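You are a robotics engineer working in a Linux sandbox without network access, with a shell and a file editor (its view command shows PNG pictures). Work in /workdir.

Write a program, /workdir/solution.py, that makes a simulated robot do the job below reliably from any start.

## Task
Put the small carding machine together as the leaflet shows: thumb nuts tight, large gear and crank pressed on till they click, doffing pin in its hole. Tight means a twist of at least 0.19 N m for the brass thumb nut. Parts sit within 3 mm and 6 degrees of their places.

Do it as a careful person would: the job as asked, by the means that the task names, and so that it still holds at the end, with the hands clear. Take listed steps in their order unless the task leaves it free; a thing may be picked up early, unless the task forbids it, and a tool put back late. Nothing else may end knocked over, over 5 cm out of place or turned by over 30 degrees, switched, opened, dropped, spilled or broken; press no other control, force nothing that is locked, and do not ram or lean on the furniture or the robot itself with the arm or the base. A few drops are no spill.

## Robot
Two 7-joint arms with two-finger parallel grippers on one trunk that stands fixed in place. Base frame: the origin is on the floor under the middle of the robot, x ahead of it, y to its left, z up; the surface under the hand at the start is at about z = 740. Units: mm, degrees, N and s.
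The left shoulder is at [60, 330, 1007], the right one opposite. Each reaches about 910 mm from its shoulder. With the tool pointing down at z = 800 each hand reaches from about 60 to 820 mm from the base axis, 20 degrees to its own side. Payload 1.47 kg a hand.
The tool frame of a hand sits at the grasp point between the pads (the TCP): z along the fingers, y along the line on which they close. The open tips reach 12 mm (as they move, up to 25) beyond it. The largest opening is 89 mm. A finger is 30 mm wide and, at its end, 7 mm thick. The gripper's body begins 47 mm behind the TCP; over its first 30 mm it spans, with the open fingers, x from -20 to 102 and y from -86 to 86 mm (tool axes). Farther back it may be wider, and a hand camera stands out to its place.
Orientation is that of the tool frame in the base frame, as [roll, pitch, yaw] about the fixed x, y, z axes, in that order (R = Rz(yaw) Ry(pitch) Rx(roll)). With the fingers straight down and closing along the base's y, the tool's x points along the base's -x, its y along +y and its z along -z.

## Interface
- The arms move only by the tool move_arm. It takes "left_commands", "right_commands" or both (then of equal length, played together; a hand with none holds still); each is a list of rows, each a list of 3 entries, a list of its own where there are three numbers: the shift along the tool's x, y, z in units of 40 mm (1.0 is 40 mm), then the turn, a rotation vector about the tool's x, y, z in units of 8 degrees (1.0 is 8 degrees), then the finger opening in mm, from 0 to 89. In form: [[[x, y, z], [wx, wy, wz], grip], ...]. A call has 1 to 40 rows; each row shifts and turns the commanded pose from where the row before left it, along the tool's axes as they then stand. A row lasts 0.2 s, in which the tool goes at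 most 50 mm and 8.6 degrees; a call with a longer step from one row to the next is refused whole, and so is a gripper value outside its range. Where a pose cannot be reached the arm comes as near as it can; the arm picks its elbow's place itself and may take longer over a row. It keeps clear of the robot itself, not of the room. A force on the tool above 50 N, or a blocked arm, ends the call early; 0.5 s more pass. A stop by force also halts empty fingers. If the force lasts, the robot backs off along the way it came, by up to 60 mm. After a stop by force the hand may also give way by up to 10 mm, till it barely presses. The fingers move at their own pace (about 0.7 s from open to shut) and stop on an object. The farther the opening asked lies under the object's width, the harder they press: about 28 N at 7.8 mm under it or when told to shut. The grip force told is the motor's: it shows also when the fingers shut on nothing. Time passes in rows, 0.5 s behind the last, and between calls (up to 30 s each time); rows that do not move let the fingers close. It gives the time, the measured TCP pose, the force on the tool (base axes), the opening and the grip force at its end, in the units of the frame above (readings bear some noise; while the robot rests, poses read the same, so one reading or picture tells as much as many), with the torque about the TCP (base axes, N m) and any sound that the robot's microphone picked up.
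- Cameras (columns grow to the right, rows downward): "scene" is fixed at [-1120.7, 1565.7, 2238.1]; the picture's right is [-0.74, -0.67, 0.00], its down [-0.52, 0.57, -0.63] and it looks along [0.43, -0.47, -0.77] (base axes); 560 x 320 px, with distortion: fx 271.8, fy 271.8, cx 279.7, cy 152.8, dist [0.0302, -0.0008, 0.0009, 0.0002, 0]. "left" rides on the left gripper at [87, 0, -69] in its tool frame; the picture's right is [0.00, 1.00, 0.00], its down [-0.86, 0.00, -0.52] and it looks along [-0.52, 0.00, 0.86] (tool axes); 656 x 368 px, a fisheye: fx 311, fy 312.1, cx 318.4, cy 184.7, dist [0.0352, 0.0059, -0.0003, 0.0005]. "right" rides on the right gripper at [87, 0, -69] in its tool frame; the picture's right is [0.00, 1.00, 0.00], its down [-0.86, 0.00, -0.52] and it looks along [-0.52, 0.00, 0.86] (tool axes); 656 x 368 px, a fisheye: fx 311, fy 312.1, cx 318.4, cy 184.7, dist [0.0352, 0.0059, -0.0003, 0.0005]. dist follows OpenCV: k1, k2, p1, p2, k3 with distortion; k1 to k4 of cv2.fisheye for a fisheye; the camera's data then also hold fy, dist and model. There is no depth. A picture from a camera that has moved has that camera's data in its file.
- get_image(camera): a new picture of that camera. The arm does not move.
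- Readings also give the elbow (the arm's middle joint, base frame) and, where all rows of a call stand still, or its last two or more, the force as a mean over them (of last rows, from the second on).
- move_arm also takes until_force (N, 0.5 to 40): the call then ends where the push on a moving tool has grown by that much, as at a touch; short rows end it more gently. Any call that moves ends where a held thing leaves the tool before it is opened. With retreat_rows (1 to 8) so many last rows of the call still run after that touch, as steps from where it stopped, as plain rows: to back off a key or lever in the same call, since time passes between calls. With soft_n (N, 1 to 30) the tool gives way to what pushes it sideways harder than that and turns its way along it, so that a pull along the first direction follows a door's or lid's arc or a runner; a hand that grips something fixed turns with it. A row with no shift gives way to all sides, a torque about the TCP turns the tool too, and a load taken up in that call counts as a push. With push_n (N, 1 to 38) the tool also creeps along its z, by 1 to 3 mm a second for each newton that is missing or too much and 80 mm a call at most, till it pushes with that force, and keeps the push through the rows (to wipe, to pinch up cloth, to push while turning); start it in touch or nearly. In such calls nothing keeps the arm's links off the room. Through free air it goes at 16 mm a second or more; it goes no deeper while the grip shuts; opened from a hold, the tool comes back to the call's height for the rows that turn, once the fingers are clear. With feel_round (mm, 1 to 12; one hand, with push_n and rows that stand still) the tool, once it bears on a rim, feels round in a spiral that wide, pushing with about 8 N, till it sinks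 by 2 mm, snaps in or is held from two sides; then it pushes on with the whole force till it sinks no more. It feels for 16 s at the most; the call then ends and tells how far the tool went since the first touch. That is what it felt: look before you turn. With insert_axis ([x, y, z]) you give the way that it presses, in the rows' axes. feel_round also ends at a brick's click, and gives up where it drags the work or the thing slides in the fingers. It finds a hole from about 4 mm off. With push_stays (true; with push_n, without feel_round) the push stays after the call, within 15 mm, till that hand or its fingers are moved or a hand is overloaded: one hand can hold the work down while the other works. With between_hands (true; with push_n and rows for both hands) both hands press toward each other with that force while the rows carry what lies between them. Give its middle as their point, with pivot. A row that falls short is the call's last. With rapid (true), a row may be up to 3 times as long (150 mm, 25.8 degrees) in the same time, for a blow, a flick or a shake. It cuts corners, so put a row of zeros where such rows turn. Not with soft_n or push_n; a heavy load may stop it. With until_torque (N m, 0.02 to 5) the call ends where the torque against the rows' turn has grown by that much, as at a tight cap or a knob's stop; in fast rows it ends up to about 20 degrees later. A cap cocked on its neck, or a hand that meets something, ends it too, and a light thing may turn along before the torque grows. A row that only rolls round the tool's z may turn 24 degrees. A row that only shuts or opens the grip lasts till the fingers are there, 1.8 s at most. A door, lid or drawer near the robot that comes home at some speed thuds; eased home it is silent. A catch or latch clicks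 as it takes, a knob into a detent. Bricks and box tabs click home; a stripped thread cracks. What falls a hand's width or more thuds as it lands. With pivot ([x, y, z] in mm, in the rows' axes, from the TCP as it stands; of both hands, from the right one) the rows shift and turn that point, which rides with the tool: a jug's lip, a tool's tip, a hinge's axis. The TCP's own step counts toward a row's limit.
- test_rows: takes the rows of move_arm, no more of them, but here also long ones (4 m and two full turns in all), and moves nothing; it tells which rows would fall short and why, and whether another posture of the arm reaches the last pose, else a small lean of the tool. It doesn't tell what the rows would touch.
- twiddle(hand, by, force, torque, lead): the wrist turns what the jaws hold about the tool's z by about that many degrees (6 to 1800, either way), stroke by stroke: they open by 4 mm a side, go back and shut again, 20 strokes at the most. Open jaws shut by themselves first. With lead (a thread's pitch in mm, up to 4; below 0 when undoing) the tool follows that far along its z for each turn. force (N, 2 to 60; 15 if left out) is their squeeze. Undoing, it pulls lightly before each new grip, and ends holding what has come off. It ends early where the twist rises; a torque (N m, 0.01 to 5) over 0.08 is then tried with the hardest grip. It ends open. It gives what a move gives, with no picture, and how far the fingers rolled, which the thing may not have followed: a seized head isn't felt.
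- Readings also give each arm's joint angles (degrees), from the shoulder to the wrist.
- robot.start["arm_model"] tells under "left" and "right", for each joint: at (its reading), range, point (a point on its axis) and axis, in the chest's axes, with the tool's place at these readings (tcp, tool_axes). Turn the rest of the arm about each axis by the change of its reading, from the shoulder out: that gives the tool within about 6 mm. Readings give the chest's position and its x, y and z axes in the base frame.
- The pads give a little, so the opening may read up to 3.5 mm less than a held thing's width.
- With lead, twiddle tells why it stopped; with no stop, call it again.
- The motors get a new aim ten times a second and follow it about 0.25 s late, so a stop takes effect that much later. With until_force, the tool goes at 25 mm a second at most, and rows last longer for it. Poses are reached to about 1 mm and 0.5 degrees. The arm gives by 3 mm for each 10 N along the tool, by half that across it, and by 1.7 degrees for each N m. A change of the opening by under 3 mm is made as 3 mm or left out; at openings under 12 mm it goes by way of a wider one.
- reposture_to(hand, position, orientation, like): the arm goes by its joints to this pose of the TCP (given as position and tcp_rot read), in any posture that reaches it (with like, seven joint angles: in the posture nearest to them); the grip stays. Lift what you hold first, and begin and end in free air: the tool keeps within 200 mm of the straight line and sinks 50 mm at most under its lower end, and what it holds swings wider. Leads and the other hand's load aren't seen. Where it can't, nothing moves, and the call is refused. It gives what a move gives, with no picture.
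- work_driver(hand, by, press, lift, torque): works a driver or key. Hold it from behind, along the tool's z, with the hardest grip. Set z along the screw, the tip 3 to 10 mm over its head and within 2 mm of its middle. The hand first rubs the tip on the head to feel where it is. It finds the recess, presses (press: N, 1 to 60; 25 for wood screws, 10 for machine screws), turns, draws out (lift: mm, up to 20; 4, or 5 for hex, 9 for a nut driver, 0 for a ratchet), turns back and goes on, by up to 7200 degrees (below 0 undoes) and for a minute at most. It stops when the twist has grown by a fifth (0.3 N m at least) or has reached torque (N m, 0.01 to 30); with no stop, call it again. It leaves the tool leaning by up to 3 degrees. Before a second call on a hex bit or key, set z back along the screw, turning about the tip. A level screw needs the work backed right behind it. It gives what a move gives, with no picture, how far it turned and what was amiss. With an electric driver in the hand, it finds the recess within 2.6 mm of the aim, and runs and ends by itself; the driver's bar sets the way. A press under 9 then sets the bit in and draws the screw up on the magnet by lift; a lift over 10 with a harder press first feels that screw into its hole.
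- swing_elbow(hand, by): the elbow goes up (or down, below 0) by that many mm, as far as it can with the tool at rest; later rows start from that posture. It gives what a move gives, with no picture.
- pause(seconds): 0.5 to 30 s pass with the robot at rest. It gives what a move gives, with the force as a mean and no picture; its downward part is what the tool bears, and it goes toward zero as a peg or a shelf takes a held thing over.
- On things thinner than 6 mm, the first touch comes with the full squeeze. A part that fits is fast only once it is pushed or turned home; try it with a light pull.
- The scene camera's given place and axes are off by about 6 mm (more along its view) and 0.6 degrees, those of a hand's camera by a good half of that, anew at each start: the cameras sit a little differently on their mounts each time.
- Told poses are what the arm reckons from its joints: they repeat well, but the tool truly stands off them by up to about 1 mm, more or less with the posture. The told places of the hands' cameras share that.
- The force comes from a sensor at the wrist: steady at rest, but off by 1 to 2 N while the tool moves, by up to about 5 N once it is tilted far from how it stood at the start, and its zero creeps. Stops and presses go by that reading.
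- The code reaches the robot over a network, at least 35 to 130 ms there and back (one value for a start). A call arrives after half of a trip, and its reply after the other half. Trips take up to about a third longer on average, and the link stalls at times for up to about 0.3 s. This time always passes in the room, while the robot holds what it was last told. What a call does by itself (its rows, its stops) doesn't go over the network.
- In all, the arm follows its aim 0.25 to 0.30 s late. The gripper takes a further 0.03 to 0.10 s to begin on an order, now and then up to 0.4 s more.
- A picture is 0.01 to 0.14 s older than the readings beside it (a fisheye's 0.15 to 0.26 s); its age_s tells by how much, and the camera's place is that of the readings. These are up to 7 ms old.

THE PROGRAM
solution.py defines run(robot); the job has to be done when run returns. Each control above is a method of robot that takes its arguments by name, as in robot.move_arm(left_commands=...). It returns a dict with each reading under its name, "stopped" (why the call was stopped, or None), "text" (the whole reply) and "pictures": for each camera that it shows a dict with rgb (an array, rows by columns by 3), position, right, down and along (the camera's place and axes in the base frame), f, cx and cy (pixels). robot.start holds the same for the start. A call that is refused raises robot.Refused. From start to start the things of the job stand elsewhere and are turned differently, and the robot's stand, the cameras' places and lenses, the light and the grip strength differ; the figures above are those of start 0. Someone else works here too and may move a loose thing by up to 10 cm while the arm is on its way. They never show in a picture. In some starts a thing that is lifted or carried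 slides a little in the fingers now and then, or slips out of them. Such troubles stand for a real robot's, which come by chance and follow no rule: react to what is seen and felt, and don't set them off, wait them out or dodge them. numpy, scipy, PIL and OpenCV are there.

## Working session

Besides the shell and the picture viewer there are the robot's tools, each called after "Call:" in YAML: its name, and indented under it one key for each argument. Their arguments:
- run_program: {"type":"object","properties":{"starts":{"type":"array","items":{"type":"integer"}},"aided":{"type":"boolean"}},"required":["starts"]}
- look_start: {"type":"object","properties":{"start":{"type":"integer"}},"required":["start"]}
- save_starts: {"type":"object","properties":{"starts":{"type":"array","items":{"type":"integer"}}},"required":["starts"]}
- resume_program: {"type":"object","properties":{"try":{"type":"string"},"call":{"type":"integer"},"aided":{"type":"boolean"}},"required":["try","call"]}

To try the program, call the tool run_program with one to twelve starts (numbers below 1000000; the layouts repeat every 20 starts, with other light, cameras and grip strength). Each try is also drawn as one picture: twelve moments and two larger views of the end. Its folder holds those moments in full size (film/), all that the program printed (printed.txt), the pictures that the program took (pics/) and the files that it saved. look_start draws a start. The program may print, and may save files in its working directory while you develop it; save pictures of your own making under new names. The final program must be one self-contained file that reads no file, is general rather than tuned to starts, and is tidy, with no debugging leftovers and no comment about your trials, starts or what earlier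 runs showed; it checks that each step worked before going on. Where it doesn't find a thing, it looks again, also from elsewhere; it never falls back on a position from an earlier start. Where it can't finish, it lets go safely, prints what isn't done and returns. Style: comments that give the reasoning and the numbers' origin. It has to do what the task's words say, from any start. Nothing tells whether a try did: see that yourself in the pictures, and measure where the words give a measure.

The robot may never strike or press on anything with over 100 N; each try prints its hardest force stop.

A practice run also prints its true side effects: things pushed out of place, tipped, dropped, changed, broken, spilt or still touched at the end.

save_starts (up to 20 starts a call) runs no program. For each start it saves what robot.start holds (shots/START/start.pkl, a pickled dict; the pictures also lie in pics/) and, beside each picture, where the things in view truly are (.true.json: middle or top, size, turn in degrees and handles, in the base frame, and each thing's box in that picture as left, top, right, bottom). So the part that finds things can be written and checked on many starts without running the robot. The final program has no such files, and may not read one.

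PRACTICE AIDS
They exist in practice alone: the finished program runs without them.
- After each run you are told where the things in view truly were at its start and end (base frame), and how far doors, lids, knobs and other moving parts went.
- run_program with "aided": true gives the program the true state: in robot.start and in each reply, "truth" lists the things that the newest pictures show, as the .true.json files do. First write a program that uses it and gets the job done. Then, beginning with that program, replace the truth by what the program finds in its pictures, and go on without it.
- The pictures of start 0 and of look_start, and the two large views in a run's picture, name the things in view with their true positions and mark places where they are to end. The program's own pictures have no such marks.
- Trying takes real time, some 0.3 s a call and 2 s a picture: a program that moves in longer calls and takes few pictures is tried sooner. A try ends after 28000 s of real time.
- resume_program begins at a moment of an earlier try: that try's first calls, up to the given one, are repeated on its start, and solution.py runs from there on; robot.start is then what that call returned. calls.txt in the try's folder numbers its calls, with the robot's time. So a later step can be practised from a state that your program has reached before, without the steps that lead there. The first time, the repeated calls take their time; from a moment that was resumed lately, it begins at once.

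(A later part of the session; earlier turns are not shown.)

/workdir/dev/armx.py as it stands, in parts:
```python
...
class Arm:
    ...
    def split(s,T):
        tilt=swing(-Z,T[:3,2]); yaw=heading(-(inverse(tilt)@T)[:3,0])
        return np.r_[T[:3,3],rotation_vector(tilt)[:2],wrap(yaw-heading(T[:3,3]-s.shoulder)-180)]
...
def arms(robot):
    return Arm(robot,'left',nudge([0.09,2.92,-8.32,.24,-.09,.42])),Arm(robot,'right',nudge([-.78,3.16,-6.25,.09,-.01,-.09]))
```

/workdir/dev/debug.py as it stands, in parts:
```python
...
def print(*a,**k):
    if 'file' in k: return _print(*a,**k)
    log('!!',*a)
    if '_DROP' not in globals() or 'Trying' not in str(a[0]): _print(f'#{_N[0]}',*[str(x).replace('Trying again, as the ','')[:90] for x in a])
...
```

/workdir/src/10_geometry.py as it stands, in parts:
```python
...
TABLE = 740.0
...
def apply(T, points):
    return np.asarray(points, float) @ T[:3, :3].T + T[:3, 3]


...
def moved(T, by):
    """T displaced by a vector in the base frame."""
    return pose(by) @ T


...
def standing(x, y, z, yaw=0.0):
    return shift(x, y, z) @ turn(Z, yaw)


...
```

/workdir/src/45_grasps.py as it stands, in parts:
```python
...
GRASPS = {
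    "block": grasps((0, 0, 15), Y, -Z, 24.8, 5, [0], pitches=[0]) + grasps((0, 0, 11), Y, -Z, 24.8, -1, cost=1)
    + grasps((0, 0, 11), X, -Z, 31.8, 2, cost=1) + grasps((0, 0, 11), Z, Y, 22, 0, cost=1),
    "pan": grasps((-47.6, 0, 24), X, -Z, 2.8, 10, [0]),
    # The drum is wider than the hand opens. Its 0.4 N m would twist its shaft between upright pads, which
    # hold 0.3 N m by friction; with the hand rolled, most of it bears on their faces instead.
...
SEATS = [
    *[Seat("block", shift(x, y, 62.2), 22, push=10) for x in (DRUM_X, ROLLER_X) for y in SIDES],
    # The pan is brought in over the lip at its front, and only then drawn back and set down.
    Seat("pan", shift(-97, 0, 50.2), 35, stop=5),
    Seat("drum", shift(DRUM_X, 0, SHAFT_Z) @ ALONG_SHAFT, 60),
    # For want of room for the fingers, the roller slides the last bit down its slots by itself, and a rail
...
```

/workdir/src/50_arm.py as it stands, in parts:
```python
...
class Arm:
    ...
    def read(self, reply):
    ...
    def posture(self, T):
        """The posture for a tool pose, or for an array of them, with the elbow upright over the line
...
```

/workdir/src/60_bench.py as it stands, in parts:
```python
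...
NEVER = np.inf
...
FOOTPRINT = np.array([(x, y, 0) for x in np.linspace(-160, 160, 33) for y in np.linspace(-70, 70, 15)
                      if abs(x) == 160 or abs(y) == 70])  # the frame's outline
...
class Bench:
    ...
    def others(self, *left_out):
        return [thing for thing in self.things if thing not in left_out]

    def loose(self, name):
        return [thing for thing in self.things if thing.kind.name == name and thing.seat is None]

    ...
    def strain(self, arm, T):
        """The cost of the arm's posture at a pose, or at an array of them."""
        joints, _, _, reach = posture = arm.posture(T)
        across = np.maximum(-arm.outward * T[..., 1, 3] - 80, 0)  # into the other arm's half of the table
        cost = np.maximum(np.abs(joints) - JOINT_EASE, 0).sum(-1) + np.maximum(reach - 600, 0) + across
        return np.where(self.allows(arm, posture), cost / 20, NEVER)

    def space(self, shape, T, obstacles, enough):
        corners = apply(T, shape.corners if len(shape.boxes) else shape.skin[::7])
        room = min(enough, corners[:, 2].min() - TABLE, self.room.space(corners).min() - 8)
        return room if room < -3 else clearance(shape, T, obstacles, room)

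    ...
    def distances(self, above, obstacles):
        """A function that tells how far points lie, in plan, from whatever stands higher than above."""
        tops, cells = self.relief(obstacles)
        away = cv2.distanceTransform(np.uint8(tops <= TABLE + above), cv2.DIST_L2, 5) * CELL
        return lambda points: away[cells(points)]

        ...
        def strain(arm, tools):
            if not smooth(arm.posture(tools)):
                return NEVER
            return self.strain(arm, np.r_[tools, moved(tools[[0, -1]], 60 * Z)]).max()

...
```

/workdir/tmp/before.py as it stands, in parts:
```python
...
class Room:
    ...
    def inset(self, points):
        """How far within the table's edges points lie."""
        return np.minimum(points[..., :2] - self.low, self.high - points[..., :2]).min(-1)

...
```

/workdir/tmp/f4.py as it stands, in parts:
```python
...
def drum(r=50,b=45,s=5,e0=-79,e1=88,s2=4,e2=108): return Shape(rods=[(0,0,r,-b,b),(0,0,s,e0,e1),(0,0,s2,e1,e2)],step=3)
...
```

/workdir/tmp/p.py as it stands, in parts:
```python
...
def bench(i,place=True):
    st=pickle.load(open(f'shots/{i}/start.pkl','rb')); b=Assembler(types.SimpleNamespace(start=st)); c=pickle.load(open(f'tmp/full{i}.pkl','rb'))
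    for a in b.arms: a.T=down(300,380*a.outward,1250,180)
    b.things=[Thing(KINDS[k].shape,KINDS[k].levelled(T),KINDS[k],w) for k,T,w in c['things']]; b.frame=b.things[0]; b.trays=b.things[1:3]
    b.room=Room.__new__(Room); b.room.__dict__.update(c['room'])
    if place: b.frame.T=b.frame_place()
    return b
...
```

View /workdir/tmp/b.png

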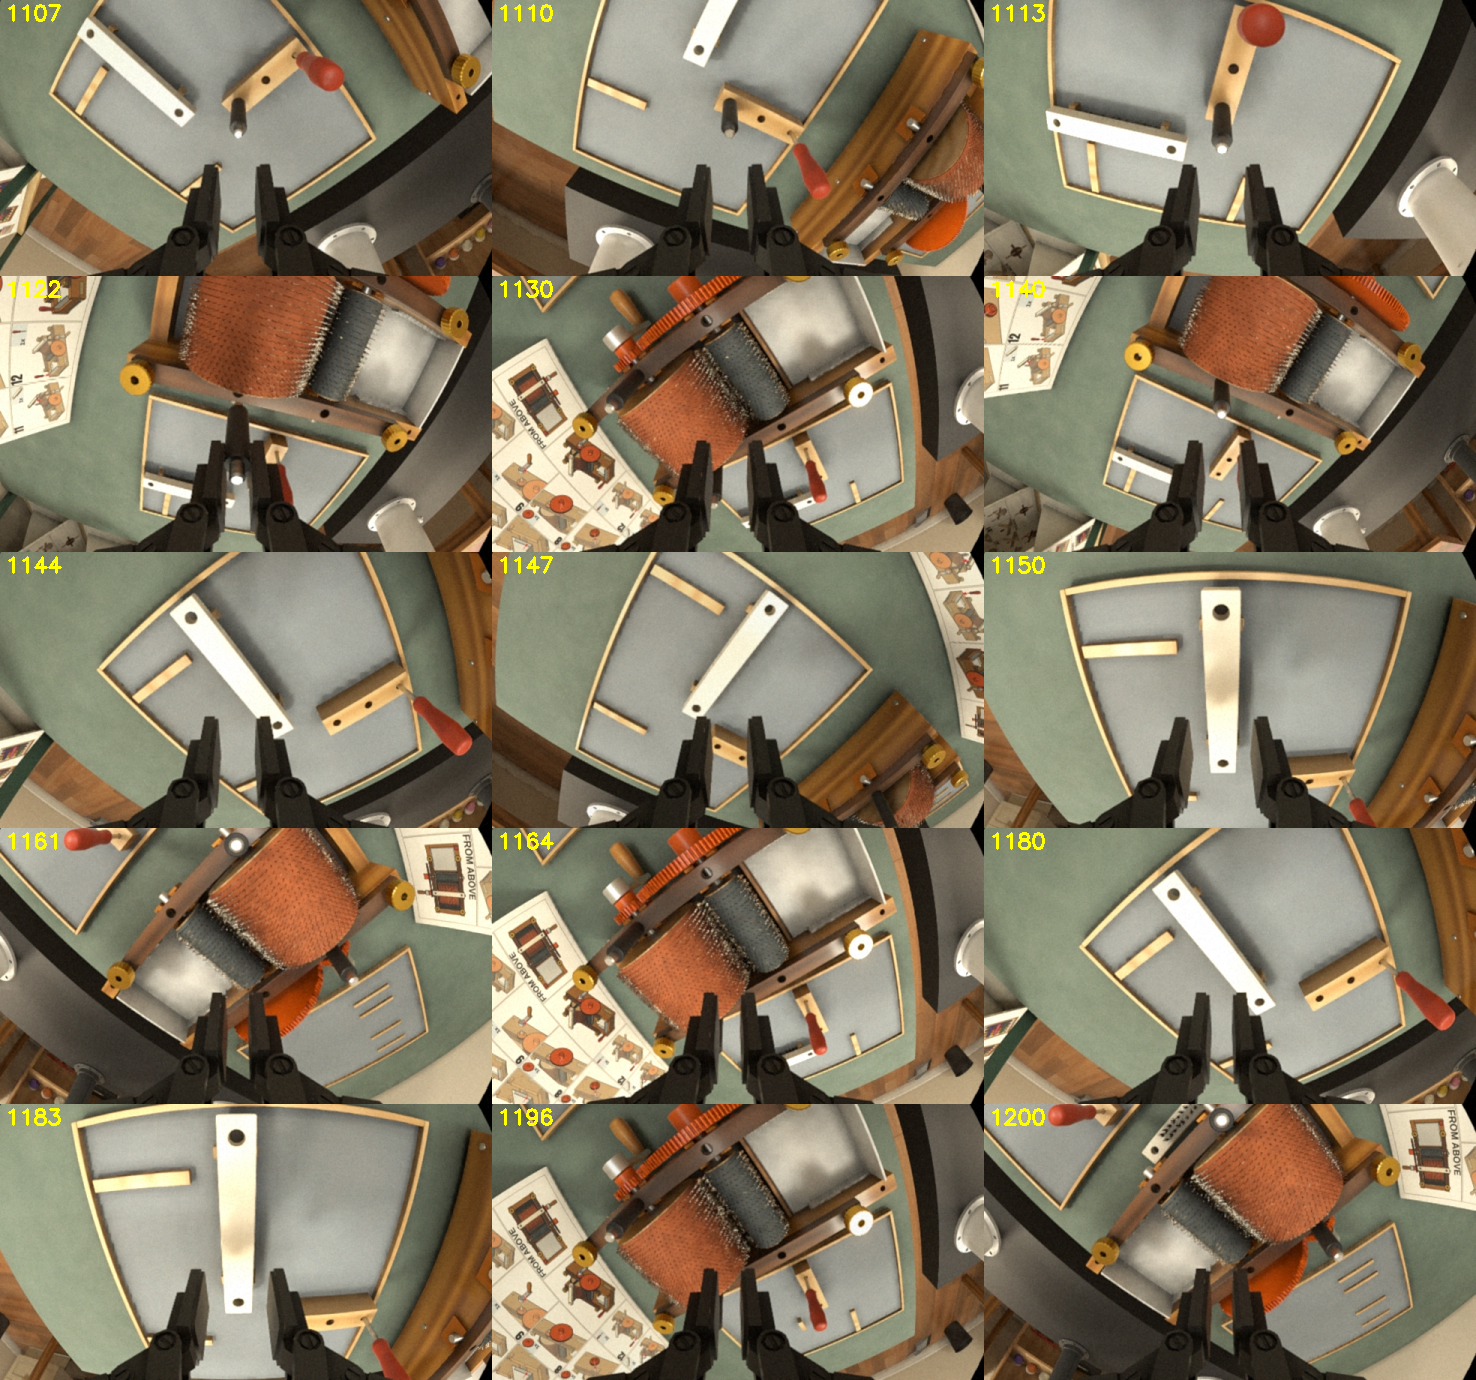

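View /workdir/tmp/a.png

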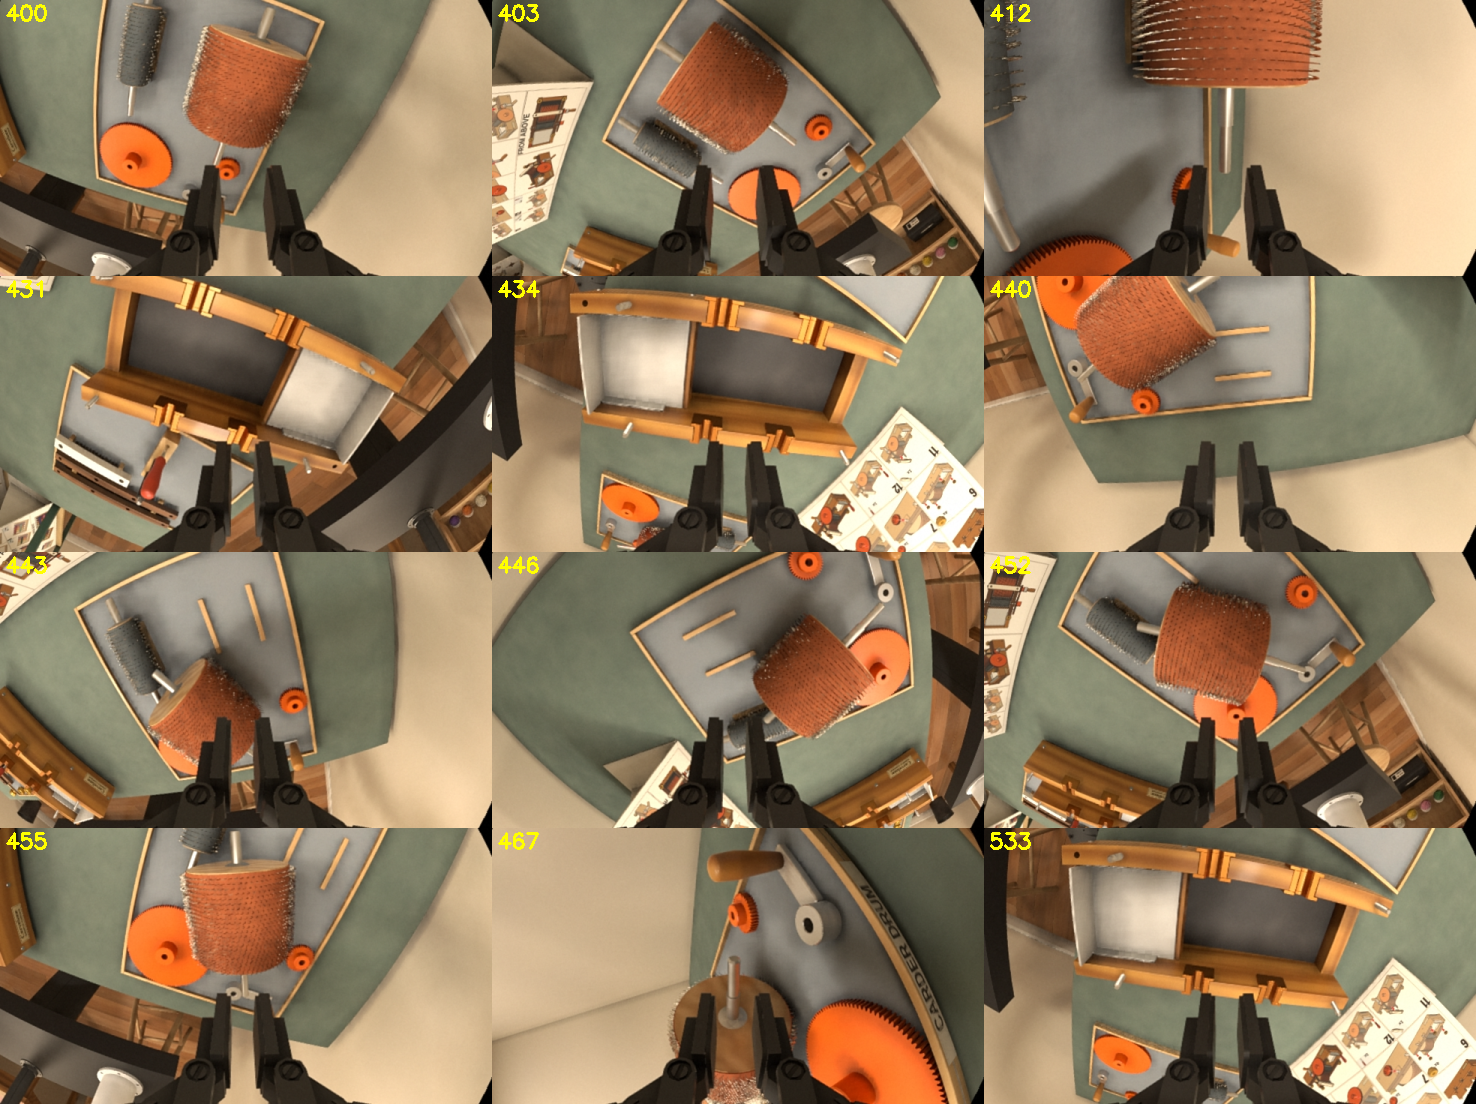

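```bash
cd /workdir; cat > tmp/d4.py <<'E'
import sys; A=sys.argv[1:]; sys.argv=sys.argv[:1]
exec(open('tmp/p.py').read().split("if __name__")[0])
np.set_printoptions(precision=0,suppress=True,linewidth=200)
b=bench(12,False); r=b.arms[1]; drum=b.loose('drum')[0]
low=b.distances(0,b.others(b.frame))
for x,y,yaw in (550,-10,-5),(550,-20,0),(550,-20,-2.5),(550,-30,-2.5),(550,-40,-2.5),(550,-40,-5),(560,-50,15),(490,60,0):
    F=standing(x,y,TABLE,yaw); o=apply(F,FOOTPRINT); print(x,y,yaw,'room',low(o).min(),b.room.inset(o).min()+10,b.room.space(o).min()-25)
    for k,g in enumerate([g for g in GRASPS['drum'] if g.final]):
        if k%3==0 and k<24:
            T=F@SEATS[5].T@g.T; P=r.posture(T); s=b.strain(r,drum.T@g.T)
            if s<NEVER: print('   ',k,round(g.cost,1),'pick %.1f'%s,'put %.1f %.1f'%(b.strain(r,T),b.strain(r,moved(T,85*Z))),P.joints,round(P.reach),P.wrist,P.elbow)
E
python3 tmp/d4.py; grep -n "drum" -B1 -A12 runs/028_start172/log.txt | sed -n '/fetched drum/,/STEP 7/p' | cut -c1-230 | head -40
```

```text
550 -10 -5 room 5.0 14.507946312984643 96.25106116793779
    0 0.0 pick 0.4 put 3.6 3.3 [  27.   22.    0.  130. -153.   40.   82.] 387 [ 405. -154.  991.] [ 202. -257. 1258.]
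    3 0.0 pick 1.2 put 3.6 3.7 [  27.   22.    0.  130. -153.   40.  -98.] 387 [ 405. -154.  991.] [ 202. -257. 1258.]
    12 1.7 pick 0.3 put 3.6 3.2 [  26.   22.    0.  127. -152.   32.   80.] 400 [ 421. -158. 1006.] [ 202. -262. 1260.]
    15 1.7 pick 1.2 put 3.6 3.7 [  26.   22.    0.  127. -152.   32. -100.] 400 [ 421. -158. 1006.] [ 202. -262. 1260.]
550 -20 0 room 27.5 20.0 95.0
    0 0.0 pick 0.4 put 4.2 4.0 [  24.   23.    0.  129. -164.   38.   87.] 392 [ 417. -170.  992.] [ 207. -264. 1257.]
    3 0.0 pick 1.2 put 4.2 4.0 [  24.   23.    0.  129. -164.   38.  -93.] 392 [ 417. -170.  992.] [ 207. -264. 1257.]
    12 1.7 pick 0.3 put 4.2 3.9 [  23.   22.    0.  126. -163.   30.   87.] 406 [ 433. -170. 1008.] [ 207. -267. 1258.]
    15 1.7 pick 1.2 put 4.2 3.9 [  23.   22.    0.  126. -163.   30.  -93.] 406 [ 433. -170. 1008.] [ 207. -267. 1258.]
550 -20 -2.5 room 22.5 17.09892743132923 97.76944778882296
    0 0.0 pick 0.4 put 4.0 3.7 [  25.   22.    0.  130. -159.   39.   85.] 387 [ 411. -167.  991.] [ 204. -263. 1259.]
    3 0.0 pick 1.2 put 4.0 3.8 [  25.   22.    0.  130. -159.   39.  -95.] 387 [ 411. -167.  991.] [ 204. -263. 1259.]
    12 1.7 pick 0.3 put 3.9 3.6 [  24.   22.    0.  127. -158.   31.   84.] 401 [ 427. -168. 1007.] [ 204. -267. 1260.]
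    15 1.7 pick 1.2 put 3.9 3.8 [  24.   22.    0.  127. -158.   31.  -96.] 401 [ 427. -168. 1007.] [ 204. -267. 1260.]
550 -30 -2.5 room 32.5 17.09892743132923 97.33325391516951
    0 0.0 pick 0.4 put 4.0 3.8 [  24.   22.    0.  131. -161.   39.   86.] 384 [ 411. -175.  992.] [ 204. -267. 1260.]
    3 0.0 pick 1.2 put 4.0 3.9 [  24.   22.    0.  131. -161.   39.  -94.] 384 [ 411. -175.  992.] [ 204. -267. 1260.]
    12 1.7 pick 0.3 put 4.0 3.7 [  23.   21.    0.  128. -160.   31.   85.] 397 [ 427. -177. 1008.] [ 203. -270. 1261.]
    15 1.7 pick 1.2 put 4.0 3.9 [  23.   21.    0.  128. -160.   31.  -95.] 397 [ 427. -177. 1008.] [ 203. -270. 1261.]
550 -40 -2.5 room 42.5 17.09892743132923 96.89706004151617
    0 0.0 pick 0.4 put 4.1 3.9 [  23.   21.    0.  132. -163.   39.   87.] 380 [ 411. -184.  992.] [ 203. -271. 1261.]
    3 0.0 pick 1.2 put 4.1 3.9 [  23.   21.    0.  132. -163.   39.  -93.] 380 [ 411. -184.  992.] [ 203. -271. 1261.]
    12 1.7 pick 0.3 put 4.1 3.8 [  22.   21.    0.  129. -162.   31.   87.] 394 [ 427. -185. 1008.] [ 202. -274. 1263.]
    15 1.7 pick 1.2 put 4.1 3.9 [  22.   21.    0.  129. -162.   31.  -93.] 394 [ 427. -185. 1008.] [ 202. -274. 1263.]
550 -40 -5 room 35.0 14.507946312984643 94.50794631298459
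    0 0.0 pick 0.4 put 3.9 3.6 [  23.   21.    0.  133. -158.   40.   85.] 376 [ 405. -180.  991.] [ 200. -269. 1263.]
    3 0.0 pick 1.2 put 3.9 3.8 [  23.   21.    0.  133. -158.   40.  -95.] 376 [ 405. -180.  991.] [ 200. -269. 1263.]
    12 1.7 pick 0.3 put 3.9 3.5 [  22.   20.    0.  130. -157.   32.   84.] 389 [ 420. -183. 1007.] [ 199. -273. 1264.]
    15 1.7 pick 1.2 put 3.9 3.8 [  22.   20.    0.  130. -157.   32.  -96.] 389 [ 420. -183. 1007.] [ 199. -273. 1264.]
560 -50 15 room 25.0 17.334534636572585 77.33453463657258
    0 0.0 pick 0.4 put 4.4 4.5 [ 17.  26.   0. 123. 162.  36. 105.] 417 [ 459. -208.  992.] [ 228. -278. 1247.]
    3 0.0 pick 1.2 put 4.1 3.9 [ 17.  26.   0. 123. 162.  36. -75.] 417 [ 459. -208.  992.] [ 228. -278. 1247.]
    12 1.7 pick 0.3 put 4.5 4.6 [ 18.  26.   0. 120. 159.  28. 110.] 431 [ 470. -198. 1007.] [ 227. -277. 1248.]
    15 1.7 pick 1.2 put 4.0 3.6 [ 18.  26.   0. 120. 159.  28. -70.] 431 [ 470. -198. 1007.] [ 227. -277. 1248.]
490 60 0 room 0.0 -40.0 160.0
    0 0.0 pick 0.4 put 3.3 2.9 [  38.   21.    0.  132. -146.   42.   79.] 377 [ 358. -100.  990.] [ 182. -236. 1262.]
    3 0.0 pick 1.2 put 3.3 3.5 [  38.   21.    0.  132. -146.   42. -101.] 377 [ 358. -100.  990.] [ 182. -236. 1262.]
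    12 1.7 pick 0.3 put 3.2 2.7 [  36.   20.    0.  130. -144.   34.   77.] 388 [ 374. -102. 1005.] [ 182. -242. 1264.]
    15 1.7 pick 1.2 put 3.3 3.5 [  36.   20.    0.  130. -144.   34. -103.] 388 [ 374. -102. 1005.] [ 182. -242. 1264.]
450:fetched drum right final True tilt 65.69 goal <[606.3,-19.3,818.0] hx-0.0 z[-0.0,-1.0,-0.0]>
451-  #361 t536 r move_ right_c=5 [577.0,-508.9,939.8] [114.5,-4.7,10.5] F [2.2,-0.2,-4.6] M [0.01,0.51,-0.29] w 7.9 28.2 q [4,14,-4,122,-80,64,46] ely -324
452-  #362 t537 r repos [577.0,-509.0,939.6] [114.4,-4.7,10.5] F [2.4,-0.1,-4.5] M [0.02,0.52,-0.31] w 7.9 28.1 q [4,14,-4,122,-80,64,46] ely -324
453-  #363 t539 r move_ right_c=7 [581.6,-391.8,938.9] [114.5,-4.6,36.9] F [3.2,-1.0,-4.3] M [-0.09,0.54,-0.26] w 7.9 27.4 q [9,4,1,135,-94,53,49] ely -318
454-  #364 t540 r repos [581.8,-392.5,938.5] [114.5,-5.0,37.4] F [2.9,-0.8,-4.6] M [-0.13,0.5,-0.24] w 7.9 28.4 q [9,4,1,135,-95,52,50] ely -318
455-  #365 t542 r move_ right_c=6 [584.9,-289.7,939.9] [114.5,-4.4,60.6] F [3.3,-1.2,-4.5] M [-0.21,0.44,-0.05] w 7.9 28.3 q [12,0,4,139,-111,41,52] ely -317
456-  #366 t543 r repos [585.0,-290.2,938.9] [114.7,-4.8,60.6] F [3.4,-1.1,-4.7] M [-0.23,0.42,-0.07] w 7.9 28.2 q [11,0,4,139,-111,41,53] ely -317
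457-  #367 t544 r move_ right_c=5 [588.5,-216.4,939.5] [114.3,-4.7,77.6] F [3.7,-1.4,-4.7] M [-0.26,0.33,0.1] w 7.9 28.1 q [13,0,5,138,-127,33,59] ely -313
458-  #368 t545 r repos [588.5,-217.1,939.3] [114.7,-5.1,77.5] F [3.8,-1.0,-4.5] M [-0.28,0.38,0.03] w 7.9 28.3 q [13,0,5,138,-127,32,59] ely -314
459-  #369 t546 r move_ right_c=4 [590.6,-158.8,939.0] [114.2,-4.7,90.9] F [3.7,-1.2,-4.7] M [-0.3,0.26,0.18] w 7.9 27.4 q [14,3,7,134,-142,27,67] ely -308
460-  #370 t547 r repos [590.7,-159.4,938.6] [114.3,-5.0,90.8] F [3.5,-1.1,-4.8] M [-0.3,0.23,0.17] w 7.9 27.5 q [14,3,7,134,-142,27,68] ely -308
461-  #371 t549 r move_ right_c=4 [592.2,-114.0,939.9] [114.6,-5.1,100.7] F [3.7,-1.1,-4.5] M [-0.31,0.21,0.26] w 7.9 27.6 q [14,6,9,129,-154,22,75] ely -303
462-  #372 t550 r repos [592.6,-114.5,938.8] [114.6,-5.1,100.7] F [3.5,-1.1,-4.7] M [-0.3,0.17,0.25] w 7.9 28.3 q [14,6,9,129,-154,22,75] ely -302
--
464-  #374 image right P63 None
465:hold drum [-0.31,-0.3,-0.34] [0.01,-0.22,-0.14] agree [0.56,0.75] frame 0.63
466-  #375 t553 r move_ right_c=5 [592.4,-114.0,890.6] [114.1,-5.3,101.2] F [3.6,-0.8,-4.5] M [-0.33,0.21,0.23] w 7.9 28.3 q [14,12,10,131,-160,30,80] ely -294
467-     rel [-0.5,0.4,66.3,0.1,-0.4,0.1]
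468-  #376 t559 r move_ right_c=28 until_f=3.5 [592.4,-114.6,836.7] [114.4,-5.0,100.6] F [3.6,-0.9,-4.4] M [-0.32,0.22,0.24] w 7.9 27.6 q [14,19,10,132,-161,38,82] ely -285
469-     rel [0.4,-0.4,11.7,-0.2,-0.1,-0.4]
470-  #377 t561 r move_ right_c=8 until_f=8.1 [592.7,-114.1,824.8] [114.7,-5.5,101.0] F [4.5,-0.8,-2.3] M [-0.26,0.17,0.21] w 7.9 27.8 q [14,21,10,132,-163,39,83] ely -283
471-     rel [-0.0,0.2,0.4,0.2,0.2,-0.0]
472-  #378 t563 r move_ right_c=2 [592.8,-113.6,824.3] [114.7,-5.5,101.0] F [3.6,-0.8,-0.4] M [0.07,0.16,0.24] w 13.2 0.0 q [14,21,10,131,-163,39,83] ely -283
473-  #379 t564 r move_ right_c=5 [553.2,-123.5,842.6] [114.7,-5.5,101.0] F [3.5,-1.1,-0.5] M [0.08,0.14,0.25] w 13.2 0.1 q [14,13,11,140,-161,40,84] ely -292
474-  #380 t566 r move_ right_c=3 [552.8,-123.3,893.6] [114.7,-5.5,101.0] F [3.7,-0.9,-0.5] M [0.07,0.15,0.24] w 13.2 0.0 q [14,5,11,139,-159,31,82] ely -302
475-  #381 t567 r repos [561.4,-109.2,904.4] [124.9,-7.6,94.8] F [3.5,-1.1,-0.4] M [0.11,0.24,0.22] w 13.2 0.1 q [14,6,9,131,-136,17,63] ely -301
476-  #382 t568 r repos [569.6,-95.4,916.4] [135.6,-8.7,88.7] F [2.7,-1.3,-0.6] M [0.15,0.22,0.17] w 13.2 0.0 q [16,7,6,129,-90,10,22] ely -301
477-  #383 t570 r repos [572.4,-90.1,920.7] [139.0,-8.7,86.8] F [2.7,-1.0,-0.4] M [0.12,0.25,0.13] w 13.2 0.2 q [4,7,19,129,-75,13,8] ely -307
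--
489-  #395 image right P65 None
490:confirm drum [0.0,0.4,0.1,-0.0,0.0,-0.3] w 0.44
491:confirm drum [-0.1,0.9,-0.1,0.1,0.0,-0.5] w 0.48
492-== STEP 7 roller call 395 real 756 cpu 47
```

```bash
cd /workdir; cat src/40_room.py; for r in runs/02[4789]_*; do grep -c . $r/printed.txt >/dev/null; grep -h "left the\|left the tool" $r/printed.txt | cut -c1-60 | sed "s|^|${r#runs/} |"; done | head -60; ls dev; cat dev/drop*.py 2>/dev/null
```

```text
# ----------------------------------------------------------------------------
# The room: the table, the walls or shelves beside it, and the leaflet at its back.
# ----------------------------------------------------------------------------

class Room:
    LEAFLET_LEAN, LEAFLET_TOP = 0.4, TABLE + 285  # to be safe: it leans back by 0.58 and is 265 high

    def __init__(self, pictures, things):
        grid = plan_grid((150, -950), (1150, 950), 5, TABLE)
        bare = cv2.morphologyEx(np.uint8(bare_table(pictures, grid) > 0.5), cv2.MORPH_OPEN, np.ones((4, 4)))
        _, labels, stats, _ = cv2.connectedComponentsWithStats(bare)
        bare = (bare > 0) & (stats[labels, cv2.CC_STAT_AREA] > 600)
        self.low, self.high = grid[bare].min(0)[:2], grid[bare].max(0)[:2]

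        # The leaflet is the largest patch that is neither bare nor near the trays or the frame.
        points = grid.reshape(-1, 3)
        unknown = ~bare.ravel() & (self.inset(points) > 10)
        for thing in things:
            unknown &= thing.shape.distance(apply(inverse(thing.T), points)) > 15
        unknown = cv2.morphologyEx(np.uint8(unknown).reshape(bare.shape), cv2.MORPH_OPEN, np.ones((9, 9)))
        count, labels, stats, _ = cv2.connectedComponentsWithStats(unknown)
        leaflet = labels == 1 + np.argmax(stats[1:, cv2.CC_STAT_AREA]) if count > 1 else unknown > 0
        # Its foot, as an x for each y, widened by 20 mm to either side.
        self.ys = grid[0, :, 1]
        self.foot = cv2.erode(np.float32(np.where(leaflet, grid[..., 0], 2000).min(0)), np.ones((9, 1))).ravel()

    def inset(self, points):
        """How far within the table's edges points lie."""
        return np.minimum(points[..., :2] - self.low, self.high - points[..., :2]).min(-1)

    def before_leaflet(self, points):
        foot = np.interp(points[..., 1], self.ys, self.foot) + self.LEAFLET_LEAN * (points[..., 2] - TABLE)
        return np.maximum(foot - points[..., 0], points[..., 2] - self.LEAFLET_TOP)

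    def space(self, points):
        """How far points keep from the leaflet and from the walls, which may stand right at the table's sides."""
        y = points[..., 1]
        return np.minimum(np.minimum(y - self.low[1], self.high[1] - y), self.before_leaflet(points))
024_start103 #162 Trying again, as the block has left the fingers.
024_start103 #621 Trying again, as the left arm did not get through: stop
024_start104 #299 Trying again, as the right arm did not get through: sto
024_start107 #355 Trying again, as the left arm did not get through: stop
027_start141 #429 right arm did not get through: stopped (right hand): th
027_start153 #629 left arm did not get through: stopped (left hand): the 
027_start153 #671 left arm did not get through: stopped (left hand): the 
027_start153 #903 right arm did not get through: stopped in row 4 (right 
027_start153 #976 right arm did not get through: stopped (right hand): th
027_start158 #796 right arm did not get through: stopped (right hand): th
028_start164 #385 right arm did not get through: stopped in row 4 (right 
028_start164 #635 nut has left the fingers.
028_start165 #397 roller has left the fingers.
028_start167 #178 block has left the fingers.
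028_start168 #214 left arm did not get through: stopped in row 3 (left ha
028_start176 #473 right arm did not get through: stopped (right hand): th
029_start180 #499 left arm did not get through: stopped in row 5 (left ha
029_start180 #882 right arm did not get through: stopped (right hand): th
029_start180 #944 right arm did not get through: stopped in row 4 (right 
029_start184 #246 right arm did not get through: stopped in row 3 (right 
029_start184 #494 roller has left the fingers.
029_start184 #1022 right arm did not get through: stopped in row 5 (right
029_start185 #236 left arm did not get through: stopped (left hand): the 
029_start185 #583 rail has left the fingers.
029_start196 #520 left arm did not get through: stopped in row 6 (left ha
029_start196 #696 right arm did not get through: stopped in row 9 (right 
armx.py
ba.py
base.py
build.py
cam.py
debug.py
drop.py
e1.py
e2.py
e3.py
e4.py
e5.py
e6.py
e7.py
e8.py
ed.py
k.sh
l.sh
lib.py
m.py
par.sh
s1.py
s2.py
v.py
x.py
_DROP={'':0.45,'drum':0.15,'block':0.3}
```

```bash
cd /workdir; cat src/20_shapes.py src/25_parts.py src/27_kinds.py
```

```text
# ----------------------------------------------------------------------------
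# Shapes: unions of boxes and of rods along z. They give the edges that are
# matched in pictures, tell what hides what, and keep the hands off things.
# ----------------------------------------------------------------------------

class Shape:
    def __init__(self, boxes=(), rods=(), holes=(), lines=(), step=2.5, teeth=0):
        """boxes: (x0, x1, y0, y1, z0, z1); rods: (x, y, radius, z0, z1); holes: (x, y, radius, z) of
        their mouths; lines: bare edges, as boxes with one length; step: between the points on edges;
        teeth: how far wires stand out of the first rod, which take room but make no edges."""
        self.boxes = np.sort(np.array(boxes, float).reshape(-1, 3, 2), axis=2)
        self.rods = np.array(rods, float).reshape(-1, 5)
        self.holes = np.array(holes, float).reshape(-1, 4)
        self.lines = np.sort(np.array(lines, float).reshape(-1, 3, 2), axis=2)
        self.step, self.teeth = step, teeth
        around = [[(x - r, x + r), (y - r, y + r), (z0, z1)] for x, y, r, z0, z1 in self.rods]
        self.bounds = np.concatenate([self.boxes, self.lines, np.array(around).reshape(-1, 3, 2)])
        self.low, self.high = self.bounds[..., 0].min(0), self.bounds[..., 1].max(0)
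        self.middle = (self.low + self.high) / 2
        self.radius = np.linalg.norm(self.high - self.low) / 2
        self.corners = np.array([c for bound in self.bounds for c in itertools.product(*bound)])

    def _along(self, a, b):
        n = max(2, int(np.linalg.norm(np.subtract(b, a)) / self.step + 0.37))
        return np.asarray(a, float) + (np.arange(n)[:, None] + 0.5) / n * np.subtract(b, a)

    def _ring(self, x, y, r, z):
        n = max(12, int(2 * np.pi * r / self.step))
        t = np.arange(n) * 2 * np.pi / n
        out = np.stack([np.cos(t), np.sin(t), 0 * t], 1)
        return out * r + (x, y, z), out

    def edges(self):
        found = []

        def add_if_creased(points, u, v):
            # At a crease, one or three of the four quadrants round the edge are solid.
            solid = sum(self.distance(points + 0.2 * (i * u + j * v)) < 0 for i in (-1, 1) for j in (-1, 1))
            found.append(np.hstack([points, np.cross(u, v) + 0 * points])[solid % 2 == 1])

        for box in self.boxes:
            for k in range(3):
                u, v = (k + 1) % 3, (k + 2) % 3
                for at_u, at_v in itertools.product(box[u], box[v]):
                    ends = np.zeros((2, 3))
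                    ends[:, k], ends[:, u], ends[:, v] = box[k], at_u, at_v
                    add_if_creased(self._along(*ends), np.eye(3)[u], np.eye(3)[v])
        for x, y, r, z0, z1 in self.rods:
            for z in (z0, z1):
                add_if_creased(*self._ring(x, y, r, z), Z)
        for hole in self.holes:
            points, out = self._ring(*hole)
            found.append(np.hstack([points, np.cross(Z, out)]))
        for a, b in self.lines.transpose(0, 2, 1):
            points = self._along(a, b)
            found.append(np.hstack([points, unit(b - a) + 0 * points]))
        return np.concatenate(found)

    def skin(self):
        """Points all over the surface, some 4 mm apart."""
        def spread(a, b):
            return np.linspace(a, b, int((b - a) / 4 + 0.37) + 2)
        points = [np.stack(np.meshgrid(*[spread(*side) for side in box]), -1).reshape(-1, 3) for box in self.boxes]
        for x, y, r, z0, z1 in self.rods + np.outer(np.arange(len(self.rods)) == 0, (0, 0, self.teeth, 0, 0)):
            for z in spread(z0, z1):
                for radius in (spread(0, r) if z in (z0, z1) else [r]):
                    t = np.linspace(0, 2 * np.pi, int(radius * np.pi / 2) + 7)[1:]
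                    points.append(np.stack([x + radius * np.cos(t), y + radius * np.sin(t), z + 0 * t], 1))
        points = np.concatenate(points)
        return points[self.distance(points) > -0.1]

    def distance(self, points):
        """Distance of points from the surface; below zero inside."""
        p = np.ascontiguousarray(np.transpose(points))
        beyond = [np.maximum(box[:, :1] - p, p - box[:, 1:]) for box in self.boxes]
        beyond += [np.array([np.hypot(p[0] - x, p[1] - y) - r, np.maximum(z0 - p[2], p[2] - z1)])
                   for x, y, r, z0, z1 in self.rods]
        return np.min([np.sqrt((np.maximum(d, 0) ** 2).sum(0)) + np.minimum(d.max(0), 0) for d in beyond], 0)

    def hides(self, points, eye, grow=-0.15):
        """Which points lie behind this shape (grown by so much), as seen from eye."""
        hidden = np.zeros(len(points), bool)
        p = np.ascontiguousarray(points.T)
        d = eye[:, None] - p
        d[np.abs(d) < 1e-9] = 1e-9
        for box in self.boxes:
            a, b = (box[:, :1] - grow - p) / d, (box[:, 1:] + grow - p) / d
            hidden |= np.maximum(np.minimum(a, b).max(0), 0) < np.minimum(np.maximum(a, b).min(0), 1)
        flat = d[0] ** 2 + d[1] ** 2
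        for x, y, r, z0, z1 in self.rods:
            u, v = p[0] - x, p[1] - y
            mid = -(u * d[0] + v * d[1]) / flat
            half = np.sqrt(np.maximum(mid ** 2 - (u ** 2 + v ** 2 - (r + grow) ** 2) / flat, 0))
            a, b = (z0 - grow - p[2]) / d[2], (z1 + grow - p[2]) / d[2]
            hidden |= (np.maximum(np.maximum(np.minimum(a, b), mid - half), 0)
                       < np.minimum(np.minimum(np.maximum(a, b), mid + half), 1))
        return hidden

    def outline(self, eye):
        """Rows of (point, direction) along all edges and all rods' sides, as seen from eye."""
        found = [self.edges]
        for x, y, r, z0, z1 in self.rods:
            far = np.hypot(eye[0] - x, eye[1] - y)
            if far > 1.5 * r:
                toward = np.array([eye[0] - x, eye[1] - y, 0]) / far
                for side in (-1, 1):
                    out = toward * r / far + side * np.cross(Z, toward) * np.sqrt(1 - (r / far) ** 2)
                    points = self._along((x, y, z0), (x, y, z1)) + r * out
                    found.append(np.hstack([points, Z + 0 * points]))
        return np.concatenate(found)


def mirrored(boxes, axis):
    """The boxes and their mirror images along one axis."""
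    sign = np.ones(6)
    sign[2 * axis:2 * axis + 2] = -1
    return [*boxes, *(np.array(box) * sign for box in boxes)]


def finger_tip(width):
    """How far the tips reach beyond the TCP. They swing on links 55 mm long, which gives the
    12 mm at the full opening and the 25 mm at most that the robot's data name."""
    return np.sqrt(55 ** 2 - (width / 2 - 9) ** 2) - 30


@functools.cache
def hand_shape(width, whole=True):
    """The hand in the tool frame at a given opening, measured with the other hand's camera.
    Unless whole, only what its own camera can see: fingers, links (as steps) and palm."""
    tip, inner = finger_tip(width), width / 2
    finger = [(-15, 15, inner, inner + 7, tip - 44, tip), (-10, 10, inner, inner + 14, tip - 44, tip - 8),
              (-16, 16, inner, inner + 16, -50, tip - 42)]
    joint, knuckle = np.array([inner + 16, tip - 42]), np.array([55 + 0.36 * width, -35 - 0.38 * width])
    for k in (1, 2, 3):
        out, back = joint + (knuckle - joint) * (k / 3, (k - 0.8) / 3)
        finger.append((-12, 12, inner, out, -80, back))
    body = [(-22, 22, -52, 52, -80, -47)]
    if whole:
        body += [(-37, 37, -52, 52, -160, -70), (72, 112, -18, 18, -105, -66), (37, 90, -8, 8, -135, -90),
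                 (-60, -30, -20, 20, -130, -78), (-50, 50, -50, 50, -290, -160)]
    return Shape(mirrored(finger, 1) + body)


@functools.cache
def fingertips(width):
    """Points on the edges of the fingers' ends, which can reach in between the points of a skin."""
    tips = Shape(mirrored([(-15, 15, width / 2, width / 2 + 7, finger_tip(width) - 12, finger_tip(width))], 1),
                 step=1.5)
    return np.r_[tips.edges[:, :3], tips.corners]


# The wide open fingers' outline as their own camera sees it, in the tool frame. Its points are set
# close, so that it outweighs the far things in a calibration.
FINGERS = Shape(lines=mirrored([(15.3, 15.3, 52.2, 52.2, -4, 8), (15.3, 15.3, 47.4, 51.2, 9.9, 9.9),
                                (-12, 12, 44.9, 44.9, 10.5, 10.5), (-14.9, -14.9, 44.9, 44.9, -14, 7)], 1), step=0.15)


class Thing:
    def __init__(self, shape, T, kind=None, worth=0.0):
        self.shape, self.T, self.kind = shape, T, kind
        self.worth = worth  # how well the pictures bore it out
        self.seat = None  # its pose in the frame, once it is built in
        self.upset = False  # whether it may lie in another way than it was packed
        self.fast = False  # whether it is tightened or clicked home, as far as it needs that

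    @property
    def middle(self):
        return apply(self.T, self.shape.middle)

    @property
    def top(self):
        return apply(self.T, self.shape.skin)[:, 2].max()


def clearance(shape, T, things, enough=10.0):
    """The least distance between a shape at T and the things, up to enough."""
    least, back = enough, inverse(T)
    for thing in things:
        if shape.distance(apply(back, [thing.middle]))[0] < thing.shape.radius + least:
            points = apply(back @ thing.T, thing.shape.skin).T.copy()
            for bounds in np.stack([shape.low, shape.high], 1)[None], shape.bounds:
                low, high = bounds[..., :1] - max(least, 0), bounds[..., 1:] + max(least, 0)
                points = points[:, ((points > low) & (points < high)).all(1).any(0)]
            if points.size:
                least = min(least, shape.distance(points.T).min())
    return least


# ----------------------------------------------------------------------------
# The kit, measured from pictures. The frame's x runs from the pan's end to the
# drum's, the gears go on its -y side, and its z starts at the table. Round
# parts have their axis along z; the others have their origin under their middle.
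# ----------------------------------------------------------------------------

WALL_Y, WALL_TOP, ROLLER_X, DRUM_X, SHAFT_Z = 61.0, 84.3, -19.0, 60.0, 78.0
STUDS_X, STUD_TOP, PIN_X, RAIL_TOP = (-99.0, 140.0), 105.3, -143.0, 96.3

FRAME = Shape(
    mirrored([(-159.7, 159.7, 52, 69.8, 0, 62.2), (-159.7, -31.5, 52, 69.8, 62.2, WALL_TOP),
              (-6.4, 47.4, 52, 69.8, 62.2, WALL_TOP), (72.5, 159.7, 52, 69.8, 62.2, WALL_TOP)], 1)
    + [(-159.7, -147, -52, 52, 8.6, 60.3), (-147, -135, -52, 52, 8.6, 50.2), (-60, -47, -52, 52, 25, 50.2),
       (-47, -43, -52, 52, 25, 53.3), (138, 158, -52, 52, 8.6, 35.3), (-159.7, 159.7, -52, 52, 6, 8.6)],
    [(x, y, 2.5, WALL_TOP, STUD_TOP) for x in STUDS_X for y in (-WALL_Y, WALL_Y)],
    [(PIN_X, WALL_Y, 2.8, WALL_TOP)], step=6)
TRAY = Shape([(-170, 170, -130, 130, 0, 6)] + mirrored([(166, 170, -130, 130, 6, 12.5)], 0)
             + mirrored([(-170, 170, 126, 130, 6, 12.5)], 1), step=10)
RACK = Shape([(-12, 12, -51, 51, 0, 24.4)], step=4)
BLOCK = Shape([(-11.8, 11.8, -12.4, 12.4, 0, 9.3)] + mirrored(mirrored(
    [(6, 11.8, 0, 12.4, 9.3, 22), (11.8, 15.8, 9.5, 12.4, 0, 22)], 1), 0), step=2)
PAN = Shape([(-49, 49, -50.8, 50.8, 0, 2.8), (-49, -46.2, -50.8, 50.8, 2.8, 42)]
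            + mirrored([(-46.2, 30, 49, 50.8, 2.8, 14.2)], 1), step=4)
ROLLER = Shape(rods=[(0, 0, 18, -45, 45), (0, 0, 4.4, -79, 75), (0, 0, 3.8, 75, 93)], step=3, teeth=3.5)
DRUM = Shape(rods=[(0, 0, 49.5, -45, 45), (0, 0, 4.4, -79, 75), (0, 0, 3.8, 75, 108)], step=4, teeth=4.5)
RAIL = Shape([(-131, 131, -8.8, 8.8, 0, 12)], holes=[
    (s * x, 0, r, z) for s in (-1, 1) for x, r in ((119.5, 3.5), (39.5, 4.2)) for z in (0, 12)], step=4)
NUT = Shape(rods=[(0, 0, 13, 7.2, 17.2), (0, 0, 12, 17.2, 18.2), (0, 0, 7.2, 0, 7.2)],
            holes=[(0, 0, 3.6, 0), (0, 0, 3.6, 18.2)], step=2)
SMALL_GEAR = Shape(rods=[(0, 0, 19.4, 0, 8), (0, 0, 10.6, 8, 17.8)], holes=[(0, 0, 4, 0), (0, 0, 4, 17.8)], step=2)
LARGE_GEAR = Shape(rods=[(0, 0, 60.4, 0, 8), (0, 0, 12.7, 8, 27.7)], holes=[(0, 0, 4, 0), (0, 0, 4, 27.7)], step=3)
CRANK = Shape([(0, 60, -7.1, 7.1, 0, 6)], [(0, 0, 11.8, 0, 15.8), (52, 0, 8, 10, 55)],
              [(0, 0, 4, 0), (0, 0, 4, 15.8)], step=2)
POST = Shape(rods=[(0, 0, 6.9, 10.5, 60), (0, 0, 3.4, 0, 70)], step=2)
BRUSH = Shape([(-11, 11, -74, 74, 13, 26), (-7, 7, -45, 45, 0, 13)],
              holes=[(0, y, 4.5, z) for y in (-WALL_Y, WALL_Y) for z in (13, 26)], step=3)
PIN = Shape(rods=[(0, 0, 2.5, 0, 58), (0, 0, 6.7, 58, 80), (0, 0, 8.3, 80, 118)], step=2.5)


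# A surface's ranges of hue (degrees: 0 is red, 90 yellow), saturation and lightness (natural logs
# of channel ratios), after the cast of camera and light is taken out by the table's colour.
Paint = collections.namedtuple("Paint", "hue saturation lightness")
ANY_HUE = (-180, 180)
GREEN = Paint((115, 150), (0.08, 0.2), (-0.6, 0.4))
BRONZE = Paint((45, 63), (0.4, 1.7), (-1.3, 0.4))
BRASS = Paint((69, 95), (0.25, 1.5), (-0.9, 1))
WOOD = Paint((50, 65), (0.25, 0.9), (-0.9, 0.5))
BROWN = Paint((30, 46), (0.18, 0.55), (-1.2, 0.1))
ORANGE = Paint((38, 62), (0.7, 2.2), (-1.3, 0.4))
RUST_TO_WOOD = Paint((29, 62), (0.35, 0.85), (-0.9, 0.4))
RED = Paint((10, 26), (0.45, 1.3), (-1.3, 0.3))
WHITE = Paint(ANY_HUE, (0, 0.1), (0.3, 2))
SLATE = Paint(ANY_HUE, (0, 0.08), (-1, -0.27))
BLACK = Paint(ANY_HUE, (0, 0.4), (-2.5, -0.8))


class Kind:
    """A kind of thing. count: how many there are; sure: a worth in pictures that wrong poses don't
    reach; paint: what it is sought by, and painted the piece that bears it; telling: the piece that
    shows which way round it lies; rests: the ways it can lie, the usual one first; floors: the heights
    it can lie at (table, a tray's floor, its rim or chocks); period: the turn about z after which it
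    looks the same (0 if round); flips: whether it does so upside down; lean: a tilt from which it
    safely falls back into its rest, some two thirds of the one at which it would topple."""

    def __init__(self, name, count, shape, sure, paint=None, painted=None, telling=None, rests=(),
                 floors=(0, 6, 13), period=360, flips=False, lean=0):
        self.name, self.count, self.shape = name, count, shape
        self.sure, self.floors, self.period = sure, floors, period
        self.paint, self.painted, self.telling, self.lean = paint, painted or shape, telling, lean
        self.rests = [self.grounded(R) for R in rests or [np.eye(4)]]
        # Posts and pin stand only in their rack.
        self.flat_rests = [R for R in self.rests[name in ("post", "pin"):] if np.abs(R[2, :3]).max() > 0.99]
        self.sides = [np.eye(4)] + [pose(shape.middle) @ turn(X, 180) @ pose(-shape.middle)] * flips
        step = period or (360 if name == "drum" else 15)  # the drum has to keep its weight on the pads' faces
        self.twins = [turn(Z, angle) @ side for angle in range(0, 360, step) for side in self.sides]

    def grounded(self, R):
        return moved(R, -Z * apply(R, self.shape.skin)[:, 2].min())

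    def attitudes(self):
        """All ways to lie, about 22 degrees apart: what has fallen may lean on anything."""
        found = list(self.rests)
        for tilt, yaw in itertools.product(np.arange(0, 181, 22.5), np.arange(0, self.period or 1, 22.5)):
            R = turn(X, tilt) @ turn(Z, yaw)
            if all(angle_between(R[2, :3], (U @ S)[2, :3]) > 15 for U in found for S in self.twins):
                found.append(self.grounded(R))
        return found

    def deviation(self, A, B):
        """Distance and angle between two poses, leaving out turns that change nothing."""
        distance = np.linalg.norm(apply(A, self.shape.middle) - apply(B, self.shape.middle))
        if self.period:
            return distance, min(gap(A @ S, B)[1] for S in self.twins)
        return distance, min(angle_between((A @ S)[:3, 2], B[:3, 2]) for S in self.sides)

    def levelled(self, T):
        """T laid flat, if it is as near to that as a fit can tell; and a round thing with its x level."""
        if not self.period and abs(T[2, 2]) < 0.99:
            T = T @ turn(Z, heading(T[2, :3]) - 90)
        middle = pose(apply(T, self.shape.middle))
        ups = [(R @ S)[2, :3] for R in self.flat_rests for S in self.twins] if self.period else [
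            np.sign(T[2, 2]) * Z, unit(T[2, :3] * (1, 1, 0))]
        up = T[:3, :3] @ max(ups, key=lambda up: up @ T[2, :3])
        tilt = angle_between(up, Z)
        if tilt > 5 or np.radians(tilt) * self.shape.radius > 1.5:
            return T
        return middle @ swing(up, Z) @ inverse(middle) @ T


def tipped(axis, *angles):
    return [turn(axis, angle) for angle in angles]


def rod(radius, z0, z1, x=0):
    return Shape(rods=[(x, 0, radius, z0, z1)], step=1.5)


KINDS = {kind.name: kind for kind in [
    Kind("tray", 2, TRAY, 0.42, floors=[0], period=180),
    Kind("frame", 1, FRAME, 0.5, floors=[0]),
    Kind("drum", 1, DRUM, 0.47, RUST_TO_WOOD, rod(49.5, -45, 45), rod(3.8, 82, 108), tipped(X, 90, 32), [6], 0),
    Kind("large gear", 1, LARGE_GEAR, 0.5, ORANGE, rests=tipped(X, 0, 180), period=0, lean=30),
    Kind("small gear", 1, SMALL_GEAR, 0.55, ORANGE, rests=tipped(X, 0, 180, 132, 25, 90), period=0, lean=55),
    Kind("roller", 1, ROLLER, 0.42, SLATE, rod(18, -45, 45), rod(3.8, 81, 93), tipped(X, 90), [6], 0),
    Kind("crank", 1, CRANK, 0.5, WOOD, rod(8, 10, 55, 52), rests=tipped(X, 0, 90, -90), floors=[4], lean=10),
    Kind("pan", 1, PAN, 0.5, WHITE, Shape(PAN.boxes[:1]), lean=30),
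    Kind("brush", 1, BRUSH, 0.55, WHITE, Shape(BRUSH.boxes[:1]), rests=tipped(Y, 0, 90, 180), period=180, lean=40),
    Kind("rail", 2, RAIL, 0.53, BROWN, rests=tipped(X, 0, 25, 90), period=180, flips=True, lean=40),
    Kind("rack", 1, RACK, 0.52, WOOD, floors=[6], period=180),
    Kind("pin", 1, PIN, 0.42, RED, rod(7.5, 58, 118), rests=tipped(X, 0, 90), floors=[5], period=0),
    Kind("post", 2, POST, 0.45, BLACK, rod(6.9, 10.5, 60), rests=tipped(X, 0, 90), floors=[20, 3], period=0,
         flips=True),
    Kind("nut", 4, NUT, 0.57, BRASS, rests=tipped(X, 0, 25, 50, 90, 180), floors=[0, 6], period=0),
    Kind("block", 4, BLOCK, 0.49, BRONZE, rests=tipped(X, 0, 90, 180) + tipped(Y, 90), floors=[0, 6], period=180)]}
```

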